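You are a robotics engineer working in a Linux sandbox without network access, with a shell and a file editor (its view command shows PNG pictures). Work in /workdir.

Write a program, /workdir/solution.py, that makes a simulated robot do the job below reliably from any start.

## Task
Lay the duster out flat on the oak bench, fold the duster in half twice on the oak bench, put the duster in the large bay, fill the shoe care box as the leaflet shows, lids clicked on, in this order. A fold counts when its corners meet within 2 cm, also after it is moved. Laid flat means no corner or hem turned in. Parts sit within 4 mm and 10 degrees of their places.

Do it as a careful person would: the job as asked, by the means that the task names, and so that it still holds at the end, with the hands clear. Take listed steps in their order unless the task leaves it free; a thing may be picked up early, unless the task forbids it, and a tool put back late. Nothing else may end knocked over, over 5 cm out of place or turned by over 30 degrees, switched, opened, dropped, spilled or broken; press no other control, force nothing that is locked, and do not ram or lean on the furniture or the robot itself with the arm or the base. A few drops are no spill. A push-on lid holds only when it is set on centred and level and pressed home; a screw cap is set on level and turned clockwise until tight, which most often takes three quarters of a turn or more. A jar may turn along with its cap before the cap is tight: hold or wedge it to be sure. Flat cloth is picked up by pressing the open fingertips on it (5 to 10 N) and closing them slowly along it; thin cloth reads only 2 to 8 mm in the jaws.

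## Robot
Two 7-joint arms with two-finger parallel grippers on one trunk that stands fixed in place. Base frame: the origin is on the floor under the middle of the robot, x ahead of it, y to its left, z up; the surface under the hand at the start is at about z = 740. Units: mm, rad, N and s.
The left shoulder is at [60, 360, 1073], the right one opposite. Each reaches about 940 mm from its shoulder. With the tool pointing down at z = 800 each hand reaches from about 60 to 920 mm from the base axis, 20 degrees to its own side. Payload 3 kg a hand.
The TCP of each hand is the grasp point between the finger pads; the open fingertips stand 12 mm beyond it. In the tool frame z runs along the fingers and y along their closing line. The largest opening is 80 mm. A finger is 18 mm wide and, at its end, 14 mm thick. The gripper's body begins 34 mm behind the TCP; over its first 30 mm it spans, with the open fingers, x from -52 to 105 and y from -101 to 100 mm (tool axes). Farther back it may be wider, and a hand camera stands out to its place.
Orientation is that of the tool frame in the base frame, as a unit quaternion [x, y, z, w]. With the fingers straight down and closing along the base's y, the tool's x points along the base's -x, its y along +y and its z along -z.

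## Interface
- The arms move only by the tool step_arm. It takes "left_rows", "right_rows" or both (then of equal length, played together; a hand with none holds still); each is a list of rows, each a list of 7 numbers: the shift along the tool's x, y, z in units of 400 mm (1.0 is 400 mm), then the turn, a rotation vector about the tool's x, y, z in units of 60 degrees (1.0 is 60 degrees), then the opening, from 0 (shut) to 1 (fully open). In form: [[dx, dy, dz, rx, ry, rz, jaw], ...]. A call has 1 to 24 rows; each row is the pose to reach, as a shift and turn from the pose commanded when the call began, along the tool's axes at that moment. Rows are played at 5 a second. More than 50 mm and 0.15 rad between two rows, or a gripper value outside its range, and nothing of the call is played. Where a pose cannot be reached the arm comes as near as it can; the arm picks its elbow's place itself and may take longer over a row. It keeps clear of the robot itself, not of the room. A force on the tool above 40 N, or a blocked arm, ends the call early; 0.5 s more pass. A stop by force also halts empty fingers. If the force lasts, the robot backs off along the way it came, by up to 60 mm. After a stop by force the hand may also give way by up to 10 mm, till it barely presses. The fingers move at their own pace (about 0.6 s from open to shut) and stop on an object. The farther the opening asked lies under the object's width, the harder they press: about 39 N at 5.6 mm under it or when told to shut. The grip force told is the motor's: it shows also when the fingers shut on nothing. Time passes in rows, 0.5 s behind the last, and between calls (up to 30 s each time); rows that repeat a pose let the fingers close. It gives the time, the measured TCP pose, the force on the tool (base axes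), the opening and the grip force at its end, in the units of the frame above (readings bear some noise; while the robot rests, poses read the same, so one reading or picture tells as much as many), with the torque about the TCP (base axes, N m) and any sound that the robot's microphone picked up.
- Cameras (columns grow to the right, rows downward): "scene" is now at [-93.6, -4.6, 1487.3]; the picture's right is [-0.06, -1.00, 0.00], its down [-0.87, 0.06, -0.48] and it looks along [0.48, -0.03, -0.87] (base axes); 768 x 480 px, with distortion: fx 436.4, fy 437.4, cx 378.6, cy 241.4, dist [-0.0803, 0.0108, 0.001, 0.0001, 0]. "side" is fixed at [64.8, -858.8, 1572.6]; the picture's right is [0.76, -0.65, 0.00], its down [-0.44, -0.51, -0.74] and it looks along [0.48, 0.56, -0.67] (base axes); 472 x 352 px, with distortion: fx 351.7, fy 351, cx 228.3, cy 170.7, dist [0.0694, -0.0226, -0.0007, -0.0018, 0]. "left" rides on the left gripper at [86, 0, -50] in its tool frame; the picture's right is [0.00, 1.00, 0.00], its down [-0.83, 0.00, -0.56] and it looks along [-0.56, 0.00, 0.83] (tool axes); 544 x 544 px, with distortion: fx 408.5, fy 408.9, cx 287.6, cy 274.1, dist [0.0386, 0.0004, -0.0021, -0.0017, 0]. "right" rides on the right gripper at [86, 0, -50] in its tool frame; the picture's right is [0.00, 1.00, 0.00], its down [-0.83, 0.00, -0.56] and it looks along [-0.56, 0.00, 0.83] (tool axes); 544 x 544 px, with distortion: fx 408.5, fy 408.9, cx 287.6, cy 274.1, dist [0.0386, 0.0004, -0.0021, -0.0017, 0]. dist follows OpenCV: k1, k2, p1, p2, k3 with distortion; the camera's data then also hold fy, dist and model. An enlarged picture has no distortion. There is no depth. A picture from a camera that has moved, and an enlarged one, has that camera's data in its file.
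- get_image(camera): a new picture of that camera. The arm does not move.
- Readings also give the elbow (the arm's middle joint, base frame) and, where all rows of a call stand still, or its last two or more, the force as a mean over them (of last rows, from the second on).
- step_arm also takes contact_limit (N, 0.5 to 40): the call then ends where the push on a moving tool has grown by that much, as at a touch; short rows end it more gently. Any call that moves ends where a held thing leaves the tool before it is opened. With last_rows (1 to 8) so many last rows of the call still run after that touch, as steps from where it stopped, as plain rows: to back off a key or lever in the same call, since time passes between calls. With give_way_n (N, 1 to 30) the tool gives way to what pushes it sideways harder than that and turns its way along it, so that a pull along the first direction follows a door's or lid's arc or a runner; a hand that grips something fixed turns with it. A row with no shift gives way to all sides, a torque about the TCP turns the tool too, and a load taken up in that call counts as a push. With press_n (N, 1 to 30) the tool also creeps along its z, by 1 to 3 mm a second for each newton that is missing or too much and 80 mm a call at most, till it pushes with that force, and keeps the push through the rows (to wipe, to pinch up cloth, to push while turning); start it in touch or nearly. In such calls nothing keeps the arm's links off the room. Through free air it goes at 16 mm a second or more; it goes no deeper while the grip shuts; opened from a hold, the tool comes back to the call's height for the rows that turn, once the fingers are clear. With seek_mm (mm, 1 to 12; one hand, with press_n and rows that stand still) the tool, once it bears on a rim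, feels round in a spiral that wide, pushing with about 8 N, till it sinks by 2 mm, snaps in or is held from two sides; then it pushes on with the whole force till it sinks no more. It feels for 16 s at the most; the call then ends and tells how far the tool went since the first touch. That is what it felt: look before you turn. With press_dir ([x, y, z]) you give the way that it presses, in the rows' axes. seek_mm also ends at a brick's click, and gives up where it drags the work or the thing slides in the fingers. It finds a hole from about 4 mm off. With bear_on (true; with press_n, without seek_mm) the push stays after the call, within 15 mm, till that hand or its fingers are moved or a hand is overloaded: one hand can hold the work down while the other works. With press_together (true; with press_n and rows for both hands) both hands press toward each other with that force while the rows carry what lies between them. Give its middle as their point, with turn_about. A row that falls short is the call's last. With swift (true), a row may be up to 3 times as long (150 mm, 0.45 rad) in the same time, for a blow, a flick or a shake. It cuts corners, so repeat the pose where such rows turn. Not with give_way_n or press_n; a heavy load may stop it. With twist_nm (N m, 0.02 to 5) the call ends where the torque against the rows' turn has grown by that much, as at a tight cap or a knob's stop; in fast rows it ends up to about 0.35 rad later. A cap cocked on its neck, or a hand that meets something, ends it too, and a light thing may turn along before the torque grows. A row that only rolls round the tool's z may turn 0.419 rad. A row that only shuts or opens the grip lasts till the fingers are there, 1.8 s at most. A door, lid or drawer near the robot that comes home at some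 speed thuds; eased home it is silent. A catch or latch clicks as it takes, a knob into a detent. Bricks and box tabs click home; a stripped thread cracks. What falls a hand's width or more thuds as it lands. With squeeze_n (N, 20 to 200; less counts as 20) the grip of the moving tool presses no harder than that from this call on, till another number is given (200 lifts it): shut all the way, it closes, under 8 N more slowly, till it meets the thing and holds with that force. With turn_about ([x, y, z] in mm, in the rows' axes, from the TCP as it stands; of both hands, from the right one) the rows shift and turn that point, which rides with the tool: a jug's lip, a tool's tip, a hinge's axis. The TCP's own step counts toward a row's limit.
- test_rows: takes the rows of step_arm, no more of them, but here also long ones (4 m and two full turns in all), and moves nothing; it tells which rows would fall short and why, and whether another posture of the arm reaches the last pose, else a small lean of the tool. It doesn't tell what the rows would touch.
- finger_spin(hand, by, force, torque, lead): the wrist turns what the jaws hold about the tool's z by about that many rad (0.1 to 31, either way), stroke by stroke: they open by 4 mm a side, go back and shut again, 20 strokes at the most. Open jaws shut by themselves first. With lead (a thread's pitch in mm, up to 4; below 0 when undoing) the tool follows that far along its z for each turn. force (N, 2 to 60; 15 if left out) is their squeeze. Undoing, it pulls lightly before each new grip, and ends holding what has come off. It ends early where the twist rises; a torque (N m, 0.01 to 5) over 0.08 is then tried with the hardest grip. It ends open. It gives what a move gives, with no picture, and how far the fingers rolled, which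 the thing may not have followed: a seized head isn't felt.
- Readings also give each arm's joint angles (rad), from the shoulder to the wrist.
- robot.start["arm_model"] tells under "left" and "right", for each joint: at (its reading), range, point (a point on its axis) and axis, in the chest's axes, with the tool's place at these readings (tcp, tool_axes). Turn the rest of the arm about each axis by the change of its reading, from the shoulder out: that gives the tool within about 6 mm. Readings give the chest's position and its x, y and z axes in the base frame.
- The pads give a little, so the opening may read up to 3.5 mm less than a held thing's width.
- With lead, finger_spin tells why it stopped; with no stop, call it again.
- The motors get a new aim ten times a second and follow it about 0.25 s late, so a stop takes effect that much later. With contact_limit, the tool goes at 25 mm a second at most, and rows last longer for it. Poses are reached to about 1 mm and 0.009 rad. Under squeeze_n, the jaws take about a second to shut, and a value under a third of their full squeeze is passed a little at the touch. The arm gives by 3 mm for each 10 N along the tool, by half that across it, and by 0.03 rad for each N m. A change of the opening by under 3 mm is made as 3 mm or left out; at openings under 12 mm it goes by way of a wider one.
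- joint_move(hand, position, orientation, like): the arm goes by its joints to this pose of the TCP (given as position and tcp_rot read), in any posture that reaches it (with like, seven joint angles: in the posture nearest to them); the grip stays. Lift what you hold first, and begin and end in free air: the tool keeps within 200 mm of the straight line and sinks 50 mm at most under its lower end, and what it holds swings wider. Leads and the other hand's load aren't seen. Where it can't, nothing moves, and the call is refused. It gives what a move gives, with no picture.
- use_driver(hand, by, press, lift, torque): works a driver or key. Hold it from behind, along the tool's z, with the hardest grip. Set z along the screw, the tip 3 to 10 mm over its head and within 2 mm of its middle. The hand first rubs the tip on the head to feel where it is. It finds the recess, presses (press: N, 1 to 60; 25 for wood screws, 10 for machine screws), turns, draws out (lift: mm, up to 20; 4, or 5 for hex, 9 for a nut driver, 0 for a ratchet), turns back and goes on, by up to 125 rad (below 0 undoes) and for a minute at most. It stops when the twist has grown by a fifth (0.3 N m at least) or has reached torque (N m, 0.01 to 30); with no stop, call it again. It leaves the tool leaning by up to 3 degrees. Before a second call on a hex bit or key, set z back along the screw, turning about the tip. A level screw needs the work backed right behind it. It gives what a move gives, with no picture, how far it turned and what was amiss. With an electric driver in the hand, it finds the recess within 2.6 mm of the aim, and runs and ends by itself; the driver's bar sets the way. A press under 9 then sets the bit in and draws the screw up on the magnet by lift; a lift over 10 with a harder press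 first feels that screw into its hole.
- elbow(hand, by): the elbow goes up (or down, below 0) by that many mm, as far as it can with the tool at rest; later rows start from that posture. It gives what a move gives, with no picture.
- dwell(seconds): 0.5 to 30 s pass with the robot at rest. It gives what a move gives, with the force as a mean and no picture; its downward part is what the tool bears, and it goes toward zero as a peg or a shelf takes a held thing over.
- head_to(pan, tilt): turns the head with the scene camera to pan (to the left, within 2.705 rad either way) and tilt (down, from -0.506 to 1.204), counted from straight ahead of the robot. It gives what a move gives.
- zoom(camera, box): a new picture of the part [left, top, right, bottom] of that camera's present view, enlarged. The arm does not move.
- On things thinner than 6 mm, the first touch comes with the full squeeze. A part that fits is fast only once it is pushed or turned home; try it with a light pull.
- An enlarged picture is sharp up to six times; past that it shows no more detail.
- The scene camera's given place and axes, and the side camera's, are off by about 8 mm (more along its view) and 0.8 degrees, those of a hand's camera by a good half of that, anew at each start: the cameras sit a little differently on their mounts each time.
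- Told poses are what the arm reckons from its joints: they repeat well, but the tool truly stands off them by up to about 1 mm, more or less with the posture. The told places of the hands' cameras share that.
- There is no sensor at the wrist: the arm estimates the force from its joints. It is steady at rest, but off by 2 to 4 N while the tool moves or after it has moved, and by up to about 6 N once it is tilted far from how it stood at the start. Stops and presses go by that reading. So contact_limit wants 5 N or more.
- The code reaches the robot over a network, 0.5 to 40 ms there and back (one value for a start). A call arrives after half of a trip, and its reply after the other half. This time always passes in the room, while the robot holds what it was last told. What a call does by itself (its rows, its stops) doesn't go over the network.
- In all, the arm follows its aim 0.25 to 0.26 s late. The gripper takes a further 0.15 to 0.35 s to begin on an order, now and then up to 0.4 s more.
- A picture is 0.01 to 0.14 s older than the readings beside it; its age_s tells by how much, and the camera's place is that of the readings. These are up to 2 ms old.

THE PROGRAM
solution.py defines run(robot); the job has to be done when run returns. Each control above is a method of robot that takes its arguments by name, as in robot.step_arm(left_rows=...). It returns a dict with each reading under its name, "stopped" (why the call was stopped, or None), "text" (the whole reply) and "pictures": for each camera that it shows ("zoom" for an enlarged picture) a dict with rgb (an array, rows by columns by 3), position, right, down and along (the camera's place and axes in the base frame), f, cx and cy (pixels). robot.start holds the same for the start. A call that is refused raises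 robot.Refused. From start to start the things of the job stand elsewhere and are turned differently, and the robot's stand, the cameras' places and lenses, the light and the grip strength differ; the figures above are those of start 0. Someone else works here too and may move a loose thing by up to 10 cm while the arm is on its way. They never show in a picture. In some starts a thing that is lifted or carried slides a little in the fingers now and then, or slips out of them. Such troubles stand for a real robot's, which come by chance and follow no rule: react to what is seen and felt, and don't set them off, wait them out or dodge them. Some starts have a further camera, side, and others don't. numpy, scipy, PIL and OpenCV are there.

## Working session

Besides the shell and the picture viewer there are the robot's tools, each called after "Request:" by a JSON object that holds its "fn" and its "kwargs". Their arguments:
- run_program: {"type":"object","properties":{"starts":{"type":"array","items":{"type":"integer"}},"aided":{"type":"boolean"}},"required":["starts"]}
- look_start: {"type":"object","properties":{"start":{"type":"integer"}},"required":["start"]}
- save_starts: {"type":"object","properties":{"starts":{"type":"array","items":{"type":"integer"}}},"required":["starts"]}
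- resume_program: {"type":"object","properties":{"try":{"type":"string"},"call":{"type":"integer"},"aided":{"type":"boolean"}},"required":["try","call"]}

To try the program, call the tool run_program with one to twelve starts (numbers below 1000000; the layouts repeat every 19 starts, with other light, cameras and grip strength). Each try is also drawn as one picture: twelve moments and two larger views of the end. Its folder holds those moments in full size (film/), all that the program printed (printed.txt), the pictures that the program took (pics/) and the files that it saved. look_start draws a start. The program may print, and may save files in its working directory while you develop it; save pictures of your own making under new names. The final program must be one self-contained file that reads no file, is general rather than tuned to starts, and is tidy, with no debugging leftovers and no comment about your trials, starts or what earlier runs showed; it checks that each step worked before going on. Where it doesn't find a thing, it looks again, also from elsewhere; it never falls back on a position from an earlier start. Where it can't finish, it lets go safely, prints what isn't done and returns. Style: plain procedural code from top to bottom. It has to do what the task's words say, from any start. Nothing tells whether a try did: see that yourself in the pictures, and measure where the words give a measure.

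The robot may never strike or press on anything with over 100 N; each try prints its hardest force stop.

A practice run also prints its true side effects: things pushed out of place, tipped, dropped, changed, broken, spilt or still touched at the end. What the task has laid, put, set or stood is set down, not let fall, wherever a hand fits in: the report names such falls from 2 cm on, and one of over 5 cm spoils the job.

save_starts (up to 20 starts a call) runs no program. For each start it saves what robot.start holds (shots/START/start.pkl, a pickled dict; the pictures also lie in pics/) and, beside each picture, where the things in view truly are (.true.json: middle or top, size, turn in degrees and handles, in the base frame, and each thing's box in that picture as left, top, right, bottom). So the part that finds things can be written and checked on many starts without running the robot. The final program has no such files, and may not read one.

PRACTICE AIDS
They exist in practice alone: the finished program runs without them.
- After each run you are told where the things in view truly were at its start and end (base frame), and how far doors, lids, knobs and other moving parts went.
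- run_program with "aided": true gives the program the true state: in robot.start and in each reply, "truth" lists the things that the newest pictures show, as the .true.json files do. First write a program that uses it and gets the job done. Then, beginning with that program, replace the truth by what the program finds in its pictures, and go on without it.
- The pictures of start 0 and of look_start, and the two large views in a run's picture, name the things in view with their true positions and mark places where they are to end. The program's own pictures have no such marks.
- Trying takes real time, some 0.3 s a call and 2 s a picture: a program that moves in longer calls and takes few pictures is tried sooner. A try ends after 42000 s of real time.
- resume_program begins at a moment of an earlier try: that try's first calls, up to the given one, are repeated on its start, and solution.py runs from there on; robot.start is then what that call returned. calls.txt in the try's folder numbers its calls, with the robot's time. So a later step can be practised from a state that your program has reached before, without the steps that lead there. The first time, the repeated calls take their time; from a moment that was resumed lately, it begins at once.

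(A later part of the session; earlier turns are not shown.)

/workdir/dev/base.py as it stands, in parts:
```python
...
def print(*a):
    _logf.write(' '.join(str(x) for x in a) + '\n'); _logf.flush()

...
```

View /workdir/tmp/a.png

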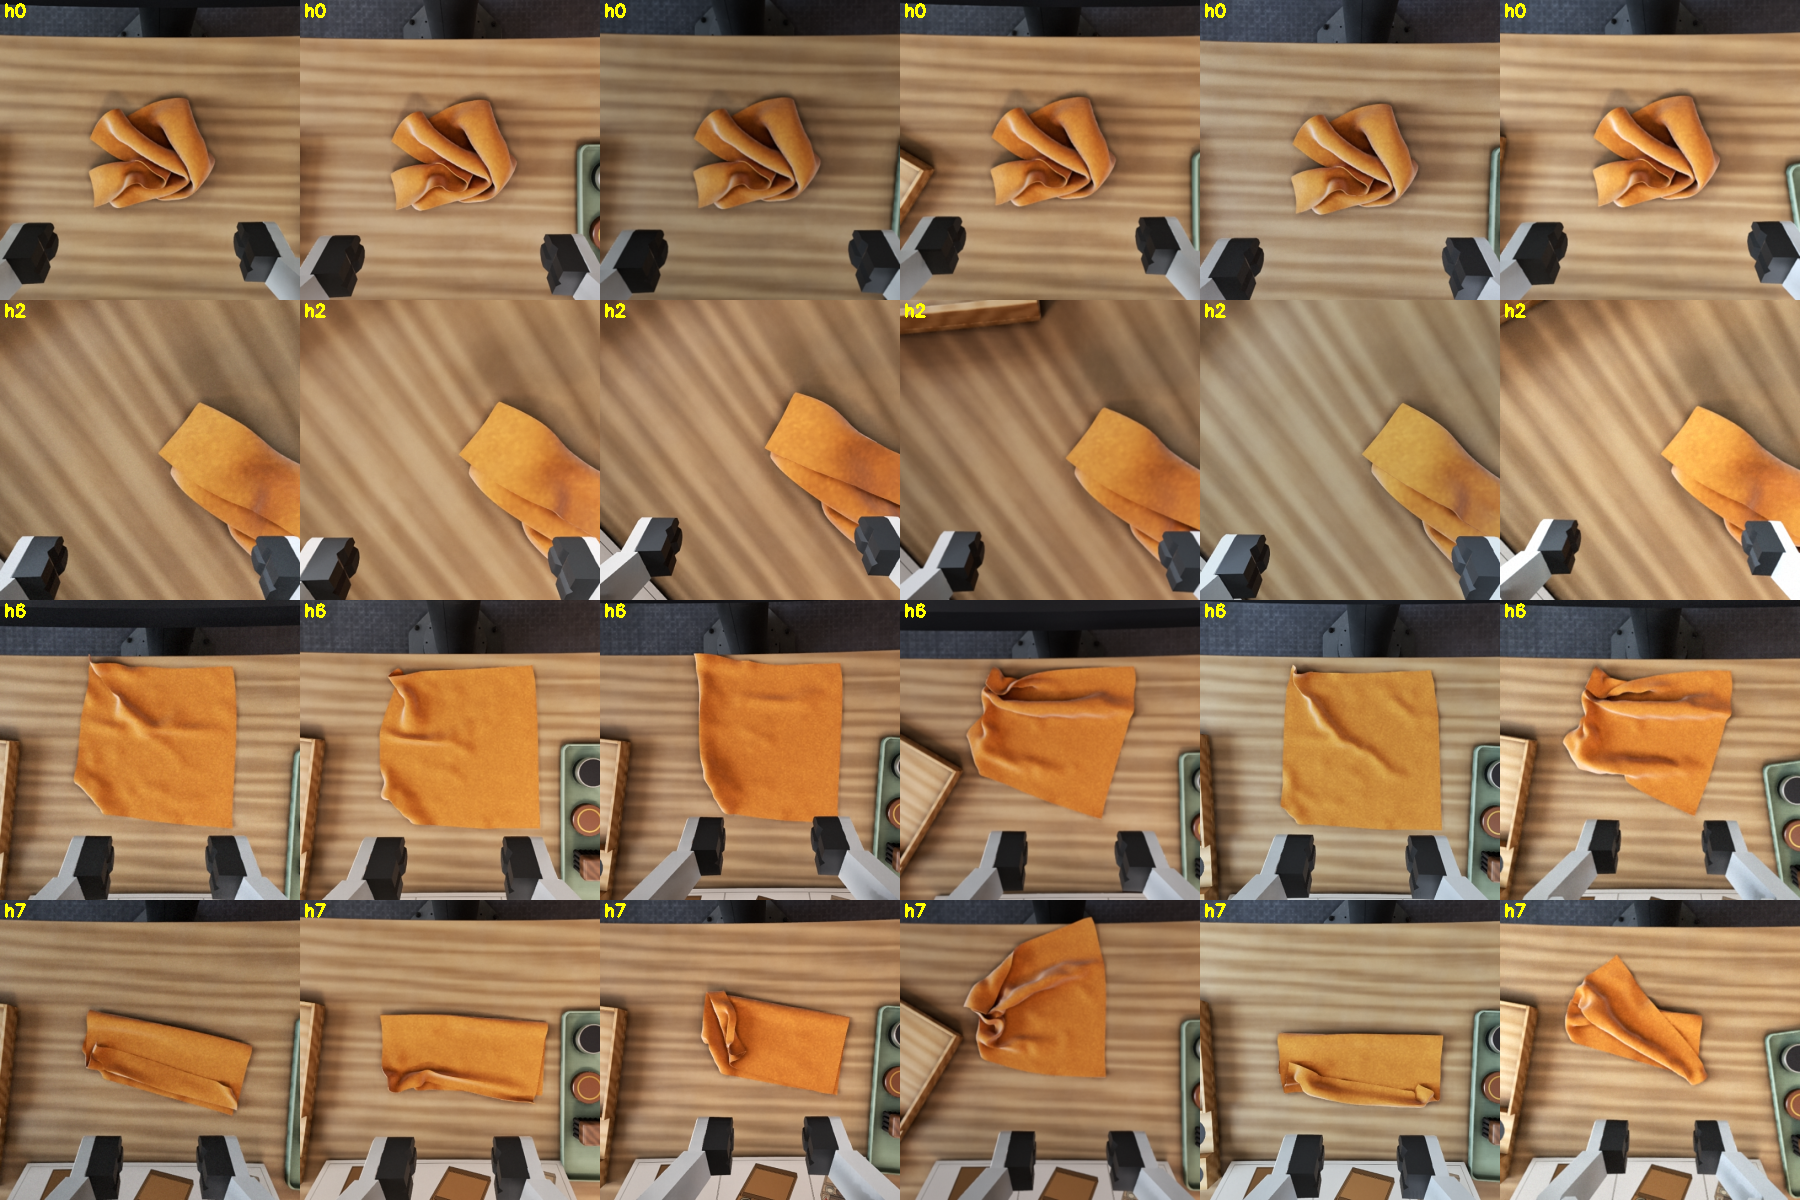

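```bash
cd /workdir; ls; ls dev runs; cat dev/base.py
```

```text
dev
pics
runs
shots
solution.py
start0
tmp
dev:
base.py
e1.py
e2.py
e3.py
e4.py
e5.py
mock.py
mont.py

runs:
002_start0
003_start0
004_start0
004_start1
004_start2
004_start3
005_start0
005_start10
005_start4
005_start5
005_start6
005_start7
005_start8
005_start9
006_start0
006_start4
006_start5
006_start6
006_start7
006_start8
007_start0
007_start13
007_start17
007_start4
007_start5
007_start6
import numpy as np, cv2, json, pickle, time
from scipy.spatial.transform import Rotation as Rot

DOWN = Rot.from_quat([0, 1, 0, 0])
class G: pass
g = G()

def setup(robot):
    g.robot = robot
    g.last = robot.start
    g.pos = {h: np.array(robot.start[h + '_position'], float) for h in ('left', 'right')}
    g.rot = {h: Rot.from_quat(robot.start[h + '_tcp_rot']) for h in ('left', 'right')}
    g.jaw = {h: (1.0 if robot.start[h + '_opening'] > 78 else (0.0 if robot.start[h+'_gripper_force']>10 else robot.start[h + '_opening']/80)) for h in ('left', 'right')}
    g.n = 0

def ori(yaw=0., pitch=0., roll=0.):
    """yaw about base z; pitch>0 tips fingers toward own forward; roll>0 tips fingers toward own left"""
    return Rot.from_euler('z', yaw, degrees=True) * Rot.from_euler('y', -pitch, degrees=True) * Rot.from_euler('x', roll, degrees=True) * DOWN

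def sync(r):
    g.last = r
    for h in ('left', 'right'):
        g.pos[h] = np.array(r[h + '_position'], float)
        g.rot[h] = Rot.from_quat(r[h + '_tcp_rot'])

def row(h, p, R, jaw):
    d = g.rot[h].inv().apply(np.asarray(p) - g.pos[h]) / 400
    w = (g.rot[h].inv() * R).as_rotvec() / np.radians(60)
    return [float(v) for v in (*d, *w, jaw)]

def play(paths, **kw):
    n = max(len(p) for p in paths.values())
    for h in paths:
        paths[h] = paths[h] + [paths[h][-1]] * (n - len(paths[h]))
    for i in range(0, n, 24):
        args = {h + '_rows': [row(h, *w) for w in p[i:i + 24]] for h, p in paths.items()}
        r = g.robot.step_arm(**args, **kw)
        g.last = r
        for h, p in paths.items():
            w = p[i:i + 24][-1]
            g.pos[h], g.rot[h], g.jaw[h] = np.array(w[0], float), w[1], w[2]
        extra = [l for l in r['text'].split('\n') if not l.startswith(('left_', 'right_', 'time', 'chest', 'head', 'left joints', 'right joints', 'stops so far'))]
        if extra: print('  NOTE', r['time'], extra)
        for h in paths:
            dp = np.linalg.norm(g.pos[h] - r[h + '_position']); dr = (g.rot[h].inv() * Rot.from_quat(r[h + '_tcp_rot'])).magnitude()
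            if r['stopped'] or dp > 4 or dr > 0.03 or 'press_n' in kw or 'short' in r['text']:
                if not r['stopped']: print('  resync', h, round(dp, 1), round(dr, 3))
                g.pos[h] = np.array(r[h + '_position'], float)
                g.rot[h] = Rot.from_quat(r[h + '_tcp_rot'])
        if r['stopped']:
            break
    return r

def line(p0, R0, p1, R1, jaw, step=45., turn=0.14, n=None):
    p0, p1 = np.asarray(p0, float), np.asarray(p1, float)
    w = (R0.inv() * R1).as_rotvec()
    n = n or int(max(1, np.ceil(np.linalg.norm(p1 - p0) / step), np.ceil(np.linalg.norm(w) / turn)))
    return [(p0 + (p1 - p0) * k / n, R0 * Rot.from_rotvec(w * k / n), jaw) for k in range(1, n + 1)]

def move(h, p=None, R=None, jaw=None, step=45., **kw):
    p = g.pos[h] if p is None else p
    R = g.rot[h] if R is None else R
    jaw = g.jaw[h] if jaw is None else jaw
    return play({h: line(g.pos[h], g.rot[h], p, R, jaw, step)}, **kw)

def move2(pl, Rl, pr, Rr, jl=None, jr=None, step=45., **kw):
    t = {'left': (pl, Rl, jl), 'right': (pr, Rr, jr)}
    t = {h: (g.pos[h] if v[0] is None else v[0], g.rot[h] if v[1] is None else v[1], g.jaw[h] if v[2] is None else v[2]) for h, v in t.items()}
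    n = max(len(line(g.pos[h], g.rot[h], *v, step)) for h, v in t.items())
    return play({h: line(g.pos[h], g.rot[h], *v, n=n) for h, v in t.items()}, **kw)

def keep(name, pic, truth=None):
    d = dict(pic); d['truth'] = truth
    pickle.dump(d, open(f'my_{name}.pkl', 'wb'))
    cv2.imwrite(f'my_{name}.png', pic['rgb'][:, :, ::-1])

def snap(cam, name):
    r = g.robot.get_image(camera=cam)
    keep(name, r['pictures'][cam], r.get('truth'))
    return r

def zoom(cam, box, name):
    r = g.robot.zoom(camera=cam, box=[float(b) for b in box])
    keep(name, r['pictures']['zoom'], r.get('truth'))
    return r

def project(pic, P):
    P = np.atleast_2d(np.asarray(P, float)) - pic['position']
    c = np.stack([P @ pic['right'], P @ pic['down'], P @ pic['along']], 1)
    x, y = c[:, 0] / c[:, 2], c[:, 1] / c[:, 2]
    if 'dist' in pic:
        k1, k2, p1, p2, k3 = pic['dist']
        r2 = x * x + y * y
        k = 1 + k1 * r2 + k2 * r2 ** 2 + k3 * r2 ** 3
        x, y = x * k + 2 * p1 * x * y + p2 * (r2 + 2 * x * x), y * k + p1 * (r2 + 2 * y * y) + 2 * p2 * x * y
    return np.stack([pic['f'] * x + pic['cx'], pic.get('fy', pic['f']) * y + pic['cy']], 1)

def zoom_at(cam, pic, P, half, name):
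    u, v = project(pic, P)[0]
    H, W = pic['rgb'].shape[:2]
    hw, hh = half * W / H, half
    u = np.clip(u, hw, W - hw); v = np.clip(v, hh, H - hh)
    return zoom(cam, [u - hw, v - hh, u + hw, v + hh], name)

def thing(r, name):
    t = r['truth']
    t = t['things'] if isinstance(t, dict) else t
    return [x for x in t if x['name'] == name]

def brief(r, h):
    return f"t={r['time']} {h} pos={r[h+'_position']} F={r[h+'_contact_force']} open={r[h+'_opening']} grip={r[h+'_gripper_force']} stop={r['stopped']}"

_logf = open('log.txt', 'w')
def print(*a):
    _logf.write(' '.join(str(x) for x in a) + '\n'); _logf.flush()

SIG = [574.7,408.0,441.9,661.0,664.0,542.7,495.2,524.1,581.9,617.9,504.3,602.8,633.9,595.0,593.7,551.3,530.0,592.1,509.1]
def variant(robot):
    return int(np.argmin(np.abs(np.array(SIG) - robot.start['left_position'][0])))

def unit(a):
    return np.array([np.cos(np.radians(a)), np.sin(np.radians(a)), 0.])

def wrap(a, c=0., span=360.):
    return (a - c + span / 2) % span - span / 2 + c

def shot(name, at=None, half=110):
    P = g.focus if at is None else at
    r = zoom_at('scene', g.scene, P, half, name)
    d = thing(r, 'duster')
    if not d:
        r = g.robot.get_image(camera='scene'); d = thing(r, 'duster')
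    print(name, 't', g.last['time'], 'real', round(time.time() - g.t0), d[0]['own_corners'] if d else None, d[0]['lies_open'] if d else None, d[0]['top_z'] if d else None)
    return np.array(d[0]['own_corners']) if d else None

def pinch(t, w=40., press=7, z=756):
    """t: hand -> (xy, R)"""
    hs = list(t)
    def both(f, **kw):
        tg = {h: f(h) for h in hs}
        n = max(len(line(g.pos[h], g.rot[h], *tg[h])) for h in hs)
        return play({h: line(g.pos[h], g.rot[h], *tg[h], n=n) for h in hs}, **kw)
    both(lambda h: ([t[h][0][0], t[h][0][1], 810], t[h][1], w / 80))
    both(lambda h: ([t[h][0][0], t[h][0][1], z], t[h][1], w / 80))
    r = play({h: [(g.pos[h], g.rot[h], w / 80)] * 3 + [(g.pos[h], g.rot[h], 0)] for h in hs}, press_n=press, squeeze_n=60)
    for h in hs: print('pinch', brief(r, h))
    return r

def startno():
    import os, re
    m = re.search(r'start(\d+)', os.getcwd())
    return int(m.group(1)) if m else int(os.environ.get('MOCK', 0))

def look(h, P, name, dist=330, yaw=0., pitch=-34.):
    R = ori(yaw, pitch)
    p = np.asarray(P) - R.apply([-0.56, 0, 0.83]) * dist - R.apply([86, 0, -50])
    move(h, p, R)
    return snap(h, name)
def park():
    move2([450,330,1000],ori(),[450,-380,1000],ori())
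```

```bash
cd /workdir; cat dev/mock.py; cat dev/e5.py; cat dev/mont.py
```

```text
"""kinematic mock: catches python errors and row-limit violations only"""
import sys, os, pickle, json, runpy, numpy as np, copy
from scipy.spatial.transform import Rotation as Rot
class Refused(Exception): pass
class Mock:
    Refused = Refused
    def __init__(s, k):
        s.start = pickle.load(open(f'/workdir/shots/{k}/start.pkl','rb'))
        s.truth = json.load(open(f'/workdir/shots/{k}/pics/000_scene.true.json'))['things']
        s.start['truth'] = s.truth
        s.st = {k:v for k,v in s.start.items() if k not in('pictures','arm_model')}
    def rep(s, pics={}):
        d = copy.deepcopy(s.st); d['pictures']=pics; d['text']=''
        for h in ('left','right'): d[h+'_mean force']=[0,0,0]
        return d
    def step_arm(s, left_rows=None, right_rows=None, **kw):
        if left_rows and right_rows: assert len(left_rows)==len(right_rows)
        for h,rows in (('left',left_rows),('right',right_rows)):
            if not rows: continue
            assert 1<=len(rows)<=24; json.dumps(rows); json.dumps(kw)
            a=np.array([[0]*7]+rows); k=3 if kw.get('swift') else 1
            assert (np.linalg.norm(np.diff(a[:,:3],axis=0),axis=1)*400<=50*k).all(), 'row too long'
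            R=Rot.from_rotvec(a[:,3:6]*np.pi/3)
            assert ((R[:-1].inv()*R[1:]).magnitude()<=0.15*k).all(), 'turn too big'
            assert (a[:,6]>=0).all() and (a[:,6]<=1).all()
            R0=Rot.from_quat(s.st[h+'_tcp_rot'])
            s.st[h+'_position']=list(np.array(s.st[h+'_position'])+R0.apply(a[-1,:3]*400))
            s.st[h+'_tcp_rot']=list((R0*R[-1]).as_quat()); s.st[h+'_opening']=max(2.5,a[-1,6]*80)
        s.st['time']+=len(left_rows or right_rows)*.2+.5
        return s.rep()
    def test_rows(s, **kw): return {'text':'every row is in reach','stopped':None}
    def get_image(s, camera): return {'stopped':None,'text':'','truth':s.truth,'pictures':{camera:s.start['pictures'][camera]}}
    def zoom(s, camera, box): json.dumps(box); return {'stopped':None,'text':'','truth':s.truth,'pictures':{'zoom':s.start['pictures'][camera]}}
    def head_to(s, pan, tilt): json.dumps([pan,tilt]); return s.rep()
    def dwell(s, seconds): return s.rep()
    def elbow(s, hand, by): return s.rep()
os.makedirs('/tmp/mockrun',exist_ok=True); os.chdir('/tmp/mockrun')
for k in sys.argv[1:]:
    os.environ["MOCK"]=k; m=Mock(int(k)%19); runpy.run_path('/workdir/solution.py')['run'](m); print(k,'ok',round(m.st['time'],1))
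def run(robot):
    setup(robot); g.t0=time.time()
    V = {0:0,4:1,5:2,6:3,13:4,17:5}[startno()]
    B = np.array(thing(robot.start,'oak bench')[0]['top'])
    c = np.array(thing(robot.start,'duster')[0]['own_corners'])
    g.focus = np.array([B[0]-225, B[1]+24, 760]); cy = B[1]+24
    robot.head_to(pan=float(np.arctan2(cy, g.focus[0]+90)), tilt=0.9)
    park()
    g.scene = robot.get_image(camera='scene')['pictures']['scene']
    shot('p0'); look('left', g.focus, 'h0')
    P = c[3] - 14*unit(-82)
    move('left', [P[0],P[1],900], ori(8))
    pinch({'left':(P, ori(8))})
    move('left', g.pos['left']+[0,0,70], step=35)
    move('left', [c[0][0]-110,c[0][1]+210,840], ori(-60), step=35)
    c = shot('p2'); look('right', c[0], 'h2', dist=200, yaw=53, pitch=-25)
    P = c[0] - 14*unit(-37)
    pinch({'right':(P, ori(53))})
    x0 = B[0]-10
    move2(g.pos['left']+[0,0,150],None,g.pos['right']+[0,0,150],None,step=40)
    move2([x0-60,cy+110,1060],ori(-135),[x0-60,cy-110,1060],ori(-45),step=40)
    r=move2([x0-60,cy+145,1060],None,[x0-60,cy-145,1060],None,step=10,contact_limit=6); print(brief(r,'left'),brief(r,'right'))
    hw=(g.pos['left'][1]-g.pos['right'][1])/2-2
    move2([x0,cy+hw,1060],None,[x0,cy-hw,1060],None,step=15)
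    shot('p4', [x0,cy,900], 150)
    way = [(x0-30,1035,2),(x0-110,995,3),(x0-230,900,5),(B[0]-335,775,5),(B[0]-355,755,2)]
    paths={}
    for h,s in (('left',1),('right',-1)):
        p=g.pos[h]; paths[h]=[]
        for x,z,n in way:
            q=np.array([x,cy+s*hw,z]); paths[h]+=line(p,g.rot[h],q,g.rot[h],0,n=n); p=q
    play(paths)
    move2(None,None,None,None,0.5,0.5)
    move2(g.pos['left']+[0,0,60],None,g.pos['right']+[0,0,60],None)
    park()
    c=shot('p6'); look('right', g.focus, 'h6', dist=400)
    park()
    # fold 1
    N={'left':c[3],'right':c[0]}; F={'left':c[2],'right':c[1]}
    u=(F['left']+F['right']-N['left']-N['right']); u[2]=0; u/=np.linalg.norm(u); a=np.degrees(np.arctan2(u[1],u[0])); s_=np.array([-u[1],u[0],0])
    S={'left':1,'right':-1}
    ia,ib,yaw,w,p0,p1=[(10,10,135,40,0,0),(8,14,90,40,0,0),(0,14,90,50,0,0),(12,8,0,40,15,-35),(14,14,45,40,0,0),(14,14,90,30,0,0)][V]
    Y={h:a-S[h]*yaw if yaw!=135 else a+S[h]*45 for h in S}
    G_={h:N[h]+ia*u-S[h]*ib*s_ for h in S}
    T={h:F[h]-ia*u*0-S[h]*ib*s_ for h in S}
    move2([*G_['left'][:2],880],ori(Y['left'],p0),[*G_['right'][:2],880],ori(Y['right'],p0))
    pinch({h:(G_[h],ori(Y[h],p0)) for h in S}, w=w)
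    snap('right','g1')
    paths={h:[] for h in S}
    for h in S:
        for t in np.linspace(0,1,19)[1:]:
            p=G_[h]+(T[h]-G_[h])*t; p[2]=755+7*t+105*np.sin(np.pi*t)**0.9 if t<1 else 762
            paths[h].append((p,ori(Y[h],p0+(p1-p0)*t),0))
    play(paths)
    shot('f1'); snap('right','g2')
    move2(None,None,None,None,0.4,0.4)
    move2(g.pos['left']+[0,0,70],None,g.pos['right']+[0,0,70],None)
    park()
    c=shot('f2'); print('ERR1', c[3]-c[2], c[0]-c[1]); look('right', g.focus+[60,0,0], 'h7', dist=400)
    # fold 2
    Lm=(c[2]+c[3])/2-68*u; Rm=(c[0]+c[1])/2-68*u
    ia,w=[(8,40),(14,40),(4,50),(8,50),(14,50),(0,50)][V]
    G_=Lm-ia*s_; T=Rm
    move('right',[*G_[:2],880],ori(a))
    pinch({'right':(G_,ori(a))}, w=w, z=758)
    snap('right','g3')
    path=[]
    for t in np.linspace(0,1,19)[1:]:
        p=G_+(T-G_)*t; p[2]=757+12*t+105*np.sin(np.pi*t)**0.9 if t<1 else 769
        path.append((p,ori(a),0))
    play({'right':path})
    shot('f3'); snap('right','g4')
    move('right',jaw=0.4); move('right',g.pos['right']+[0,0,70])
    park()
    c=shot('f4'); print('ERR2', c[3]-c[0], c[2]-c[1], c[0]-c[1],c[3]-c[2]); look('right', g.focus+[60,-60,0], 'h8', dist=300)
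import sys, cv2, numpy as np
def mont(out, files, cols=3, h=544):
    ims=[]
    for f in files:
        im=cv2.imread(f) if isinstance(f,str) else f
        s=h/im.shape[0]
        im=cv2.resize(im,None,fx=s,fy=s,interpolation=cv2.INTER_AREA if s<1 else cv2.INTER_CUBIC)[:h]
        if isinstance(f,str): cv2.putText(im,f.split('/')[-1][:-4].replace('my_',''),(4,16),0,0.55,(0,255,255),2)
        ims.append(im)
    rows=[np.hstack(ims[i:i+cols]) for i in range(0,len(ims),cols)]
    W=max(r.shape[1] for r in rows)
    cv2.imwrite(out,np.vstack([np.pad(r,((0,0),(0,W-r.shape[1]),(0,0))) for r in rows]))
if __name__=='__main__':
    mont(sys.argv[1],sys.argv[4:],int(sys.argv[2]),int(sys.argv[3]))
```

View /workdir/start0/pics/000_scene.png

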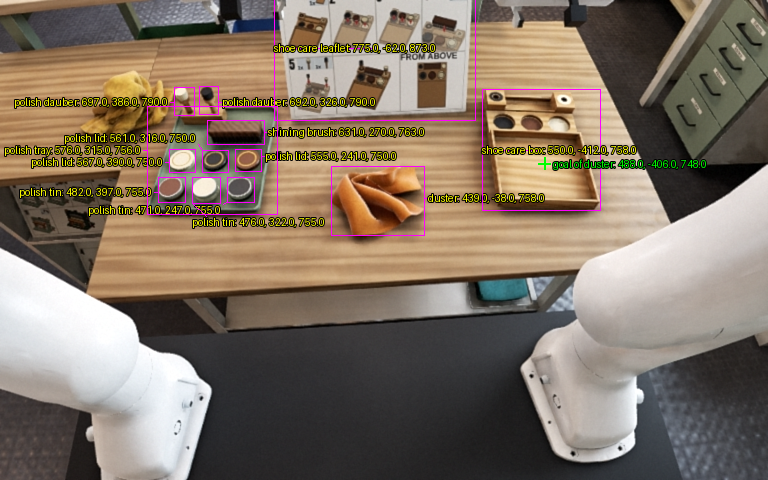

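```bash
cd /workdir; python3 -c "
import json,pickle
t=json.load(open('shots/0/pics/000_scene.true.json'))
for k,v in t.items():
    if k!='things': print(k,v)
for x in t['things']: print(x)
s=pickle.load(open('shots/0/start.pkl','rb'))
print(s.keys()); print(json.dumps(s['arm_model'],indent=0).replace('\n',' '))
print(s['text'])
"; cat runs/007_start0/log.txt; ls runs/007_start0; ls tmp pics
```

```text
time_s 0.0
{'name': 'duster', 'centre': [439.0, -38.0, 758.0], 'corners': [[346.0, 14.0, 751.0], [392.0, -130.0, 752.0], [504.0, -127.0, 757.0], [438.0, 56.0, 742.0]], 'top_z': 789.0, 'own_corners': [[504.0, -127.0, 757.0], [449.0, -74.0, 741.0], [364.0, -21.0, 741.0], [402.0, -136.0, 746.0]], 'lies_open': 0.27, 'box': [331, 166, 424, 235]}
{'name': 'oak bench', 'top': [645.0, -62.0, 740.0], 'size': [1190.0, 790.0], 'yaw': -90.0}
{'name': 'large bay', 'top': [488.0, -406.0, 748.0], 'size': [200.0, 185.0], 'yaw': -96.0}
{'name': 'shoe care box', 'centre': [550.0, -412.0, 758.0], 'size': [210.0, 320.0, 36.0], 'yaw': -96.0, 'tilt': 0, 'foot_top_z': [740.0, 776.0], 'box': [482, 89, 600, 210]}
{'name': 'polish tin', 'centre': [471.0, 247.0, 755.0], 'size': [52.0, 52.0, 21.0], 'yaw': -94.0, 'tilt': 0, 'foot_top_z': [745.0, 766.0], 'box': [227, 177, 254, 202]}
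{'name': 'polish tin', 'centre': [482.0, 397.0, 755.0], 'size': [52.0, 52.0, 21.0], 'yaw': -94.0, 'tilt': 0, 'foot_top_z': [745.0, 766.0], 'box': [158, 177, 185, 202]}
{'name': 'polish tin', 'centre': [476.0, 322.0, 755.0], 'size': [52.0, 52.0, 21.0], 'yaw': -94.0, 'tilt': 0, 'foot_top_z': [745.0, 766.0], 'box': [192, 177, 220, 203]}
{'name': 'polish dauber', 'centre': [692.0, 326.0, 790.0], 'size': [27.0, 27.0, 90.0], 'yaw': -94.0, 'tilt': 0, 'foot_top_z': [745.0, 835.0], 'box': [199, 86, 218, 114]}
{'name': 'polish dauber', 'centre': [697.0, 386.0, 790.0], 'size': [27.0, 27.0, 90.0], 'yaw': -94.0, 'tilt': 0, 'foot_top_z': [745.0, 835.0], 'box': [174, 87, 194, 115]}
{'name': 'shining brush', 'centre': [631.0, 270.0, 763.0], 'size': [119.0, 38.0, 37.0], 'yaw': -94.0, 'tilt': 0, 'foot_top_z': [745.0, 782.0], 'box': [207, 120, 264, 144]}
{'name': 'polish lid', 'centre': [561.0, 316.0, 750.0], 'size': [56.0, 56.0, 10.0], 'yaw': -94.0, 'tilt': 0, 'foot_top_z': [745.0, 755.0], 'box': [202, 150, 228, 172]}
{'name': 'polish lid', 'centre': [555.0, 241.0, 750.0], 'size': [56.0, 56.0, 10.0], 'yaw': -94.0, 'tilt': 0, 'foot_top_z': [745.0, 755.0], 'box': [235, 149, 261, 171]}
{'name': 'polish lid', 'centre': [567.0, 390.0, 750.0], 'size': [56.0, 56.0, 10.0], 'yaw': -94.0, 'tilt': 0, 'foot_top_z': [745.0, 755.0], 'box': [169, 149, 195, 172]}
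{'name': 'polish tray', 'centre': [576.0, 315.0, 756.0], 'size': [240.0, 300.0, 33.0], 'yaw': -94.0, 'tilt': 0, 'foot_top_z': [740.0, 773.0], 'box': [147, 106, 277, 214]}
{'name': 'shoe care leaflet', 'centre': [775.0, -62.0, 873.0], 'size': [420.0, 193.0, 265.0], 'yaw': -90.0, 'tilt': 0, 'foot_top_z': [740.0, 1005.0], 'box': [274, -18, 475, 120]}
dict_keys(['stopped', 'text', 'time', 'left_position', 'left_tcp_rot', 'left_contact_force', 'left_moment', 'left_opening', 'left_gripper_force', 'left_joint angles', 'left_elbow', 'right_position', 'right_tcp_rot', 'right_contact_force', 'right_moment', 'right_opening', 'right_gripper_force', 'right_joint angles', 'right_elbow', 'chest position', 'chest axes', 'head pan, tilt', 'pictures', 'arm_model'])
{ "left": { "at": [ 0.29915, 0.00663, 0.07679, 2.02179, -0.0007, 1.11317, 0.37594 ], "range": [ [ -2.86234, 2.86234 ], [ -1.72788, 1.72788 ], [ -2.86234, 2.86234 ], [ 0.10472, 3.03687 ], [ -2.86234, 2.86234 ], [ -0.57596, 3.12414 ], [ -3.64774, 2.07694 ] ], "point": [ [ 60.0, 360.0, 0.0 ], [ 60.0, 360.0, 0.0 ], [ 62.0, 359.4, 316.0 ], [ 138.7, 329.1, 315.5 ], [ 493.1, 189.2, 219.8 ], [ 493.1, 189.2, 219.8 ], [ 574.9, 156.9, 112.8 ] ], "axis": [ [ 0.0, 0.0, -1.0 ], [ 0.2947, 0.9556, 0.0 ], [ -0.0063, 0.0019, -1.0 ], [ 0.3671, 0.9302, -0.0005 ], [ -0.8344, 0.3295, 0.4418 ], [ 0.3673, 0.9301, 0.0001 ], [ 0.0, 0.0, 1.0 ] ], "slides": [ false, false, false, false, false, false, false ], "tcp": [ 574.9, 156.9, 12.8 ], "tool_axes": [ [ -1.0, 0.0001, 0.0 ], [ 0.0001, 1.0, 0.0 ], [ 0.0, 0.0, -1.0 ] ] }, "right": { "at": [ 0.03875, -0.06074, -0.00733, 2.19126, -0.00105, 1.01142, 0.03194 ], "range": [ [ -2.86234, 2.86234 ], [ -1.72788, 1.72788 ], [ -2.86234, 2.86234 ], [ 0.10472, 3.03687 ], [ -2.86234, 2.86234 ], [ -0.57596, 3.12414 ], [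 -3.64774, 2.07694 ] ], "point": [ [ 60.0, -360.0, 0.0 ], [ 60.0, -360.0, 0.0 ], [ 40.8, -360.7, 315.4 ], [ 123.1, -358.2, 320.4 ], [ 492.2, -346.5, 186.5 ], [ 492.2, -346.5, 186.5 ], [ 580.1, -343.8, 79.4 ] ], "axis": [ [ 0.0, 0.0, 1.0 ], [ -0.0386, 0.9993, 0.0 ], [ -0.0607, -0.0023, 0.9982 ], [ -0.0313, 0.9995, 0.0004 ], [ 0.847, 0.0268, -0.5309 ], [ -0.0319, 0.9995, -0.0004 ], [ -0.0003, -0.0005, -1.0 ] ], "slides": [ false, false, false, false, false, false, false ], "tcp": [ 580.1, -343.8, -20.6 ], "tool_axes": [ [ -1.0, 0.0001, 0.0003 ], [ 0.0001, 1.0, -0.0005 ], [ -0.0003, -0.0005, -1.0 ] ] } }
time: 0.0
left_position: [574.7, 157.1, 1085.8]
left_tcp_rot: [0.0, 1.0, 0.0, 0.0]
left_contact_force: [0.0, 0.0, 0.0]
left_moment: [0.0, 0.0, 0.0]
left_opening: 79.9
left_gripper_force: 0.2
left_joint angles: [0.298, 0.007, 0.077, 2.021, 0.0, 1.114, 0.375]
left_elbow: [138.9, 329.1, 1388.3]
right_position: [580.3, -343.7, 1052.4]
right_tcp_rot: [0.0, 1.0, 0.0, 0.0]
right_contact_force: [0.0, 0.0, 0.0]
right_moment: [0.0, 0.0, 0.0]
right_opening: 79.9
right_gripper_force: 0.1
right_joint angles: [0.038, -0.061, -0.007, 2.192, -0.002, 1.011, 0.031]
right_elbow: [122.8, -357.9, 1393.1]
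chest position: [-0.2, -0.1, 1072.9]
chest axes: [[1.0, 0.0004, 0.0], [-0.0004, 1.0, 0.0], [0.0, 0.0, 1.0]]
head pan, tilt: [-0.065, 1.065]
p0 t 2.9 real 12 [[504.0, -127.0, 757.0], [449.0, -74.0, 741.0], [364.0, -21.0, 741.0], [402.0, -136.0, 746.0]] 0.27 789.0
  resync left 2.2 0.009
pinch t=10.5 left pos=[400.9, -122.7, 754.1] F=[0.1, 3.3, 7.6] open=2.0 grip=39.0 stop=None
  resync left 5.6 0.01
p2 t 13.7 real 98 [[505.0, -123.0, 744.0], [450.0, -78.0, 741.0], [358.0, 21.0, 741.0], [396.0, 80.0, 854.0]] 0.24 854.0
  resync right 0.9 0.006
pinch t=19.9 right pos=[494.1, -113.8, 755.6] F=[-0.4, -0.5, 6.8] open=2.0 grip=39.3 stop=None
  NOTE 26.0 ["stopped in row 3 (left hand): the force on the tool changed by as much as was asked; the commanded pose now lies on the row's line, as far along as the tool got"]
t=26.0 left pos=[574.8, 87.1, 1061.2] F=[1.2, -2.1, 0.7] open=2.0 grip=39.0 stop=stopped in row 3 (left hand): the force on the tool changed by as much as was asked; the commanded pose now lies on the row's line, as far along as the tool got t=26.0 right pos=[573.6, -161.5, 1058.9] F=[0.7, 1.9, -1.4] open=2.0 grip=38.6 stop=stopped in row 3 (left hand): the force on the tool changed by as much as was asked; the commanded pose now lies on the row's line, as far along as the tool got
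p4 t 27.5 real 285 [[638.0, -164.0, 1072.0], [609.0, -168.0, 799.0], [642.0, 120.0, 793.0], [632.0, 83.0, 1073.0]] 0.13 1073.0
p6 t 37.9 real 380 [[251.0, -161.0, 759.0], [477.0, -150.0, 742.0], [561.0, 93.0, 747.0], [266.0, 95.0, 741.0]] 0.89 773.0
  resync left 2.4 0.006
  resync right 2.0 0.009
pinch t=50.5 left pos=[276.4, 84.3, 753.8] F=[1.0, -4.3, 1.8] open=2.3 grip=38.7 stop=None
pinch t=50.5 right pos=[260.6, -149.9, 754.3] F=[0.7, -0.8, 6.4] open=2.0 grip=38.8 stop=None
  resync left 4.2 0.01
f1 t 54.6 real 502 [[478.0, -141.0, 758.0], [476.0, -147.0, 741.0], [593.0, 91.0, 743.0], [560.0, 83.0, 745.0]] 0.42 761.0
f2 t 59.0 real 538 [[461.0, -149.0, 753.0], [482.0, -143.0, 741.0], [594.0, 93.0, 746.0], [553.0, 92.0, 744.0]] 0.42 764.0
ERR1 [-41.  -1.  -2.] [-21.  -6.  12.]
  resync right 4.6 0.01
  resync right 3.4 0.009
pinch t=71.3 right pos=[507.1, 85.2, 755.5] F=[1.1, -0.3, 7.4] open=6.1 grip=19.5 stop=None
f3 t 75.4 real 680 [[468.0, -169.0, 751.0], [483.0, -138.0, 741.0], [524.0, -55.0, 765.0], [441.0, -142.0, 757.0]] 0.2 782.0
f4 t 79.5 real 719 [[468.0, -169.0, 750.0], [483.0, -138.0, 741.0], [527.0, -53.0, 765.0], [433.0, -180.0, 766.0]] 0.22 775.0
ERR2 [-35. -11.  16.] [44. 85. 24.] [-15. -31.   9.] [ -94. -127.    1.]
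calls.txt
film
film.png
log.txt
my_f1.pkl
my_f1.png
my_f2.pkl
my_f2.png
my_f3.pkl
my_f3.png
my_f4.pkl
my_f4.png
my_g1.pkl
my_g1.png
my_g2.pkl
my_g2.png
my_g3.pkl
my_g3.png
my_g4.pkl
my_g4.png
my_h0.pkl
my_h0.png
my_h2.pkl
my_h2.png
my_h6.pkl
my_h6.png
my_h7.pkl
my_h7.png
my_h8.pkl
my_h8.png
my_p0.pkl
my_p0.png
my_p2.pkl
my_p2.png
my_p4.pkl
my_p4.png
my_p6.pkl
my_p6.png
pics
printed.txt
solution.py
pics:

tmp:
a.png
b.png
c.png
m.py
scenes0.png
scenes1.png
scenes2.png
scenes3.png
scenes4.png
```

```bash
cd /workdir; python3 -c "
import json,pickle,numpy as np
for k in range(19):
    T={}
    for cam in ('scene','side','left','right'):
        try: t=json.load(open(f'shots/{k}/pics/000_{cam}.true.json'))['things']
        except: continue
        for x in t: T.setdefault(x['name'],[]); T[x['name']]+=[x] if all(y.get('centre',0)!=x.get('centre',0) for y in T[x['name']]) else []
    b=T['oak bench'][0]['top']; bx=T['shoe care box'][0]; tr=T['polish tray'][0]
    print(k,'B',b[:2],'box',bx['centre'][:2],bx['yaw'],'d',np.subtract(bx['centre'][:2],b[:2]),'tray',np.subtract(tr['centre'][:2],b[:2]),tr['yaw'],'daub',[d['centre'][:2] for d in T.get('polish dauber',[])])
"; python3 dev/mont.py tmp/a.png 3 400 runs/007_start0/my_h0.png runs/007_start0/my_h2.png runs/007_start0/my_h6.png runs/007_start5/my_g1.png runs/007_start5/my_g2.png runs/007_start5/my_h7.png
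```

```text
0 B [645.0, -62.0] box [550.0, -412.0] -96.0 d [ -95. -350.] tray [-69. 377.] -94.0 daub [[692.0, 326.0], [697.0, 386.0]]
1 B [745.0, -162.0] box [608.0, -490.0] -82.0 d [-137. -328.] tray [-81. 352.] -91.0 daub [[779.0, 209.0], [779.0, 269.0]]Traceback (most recent call last):
  File "<string>", line 9, in <module>
    b=T['oak bench'][0]['top']; bx=T['shoe care box'][0]; tr=T['polish tray'][0]
                                                             ~^^^^^^^^^^^^^^^
KeyError: 'polish tray'
```

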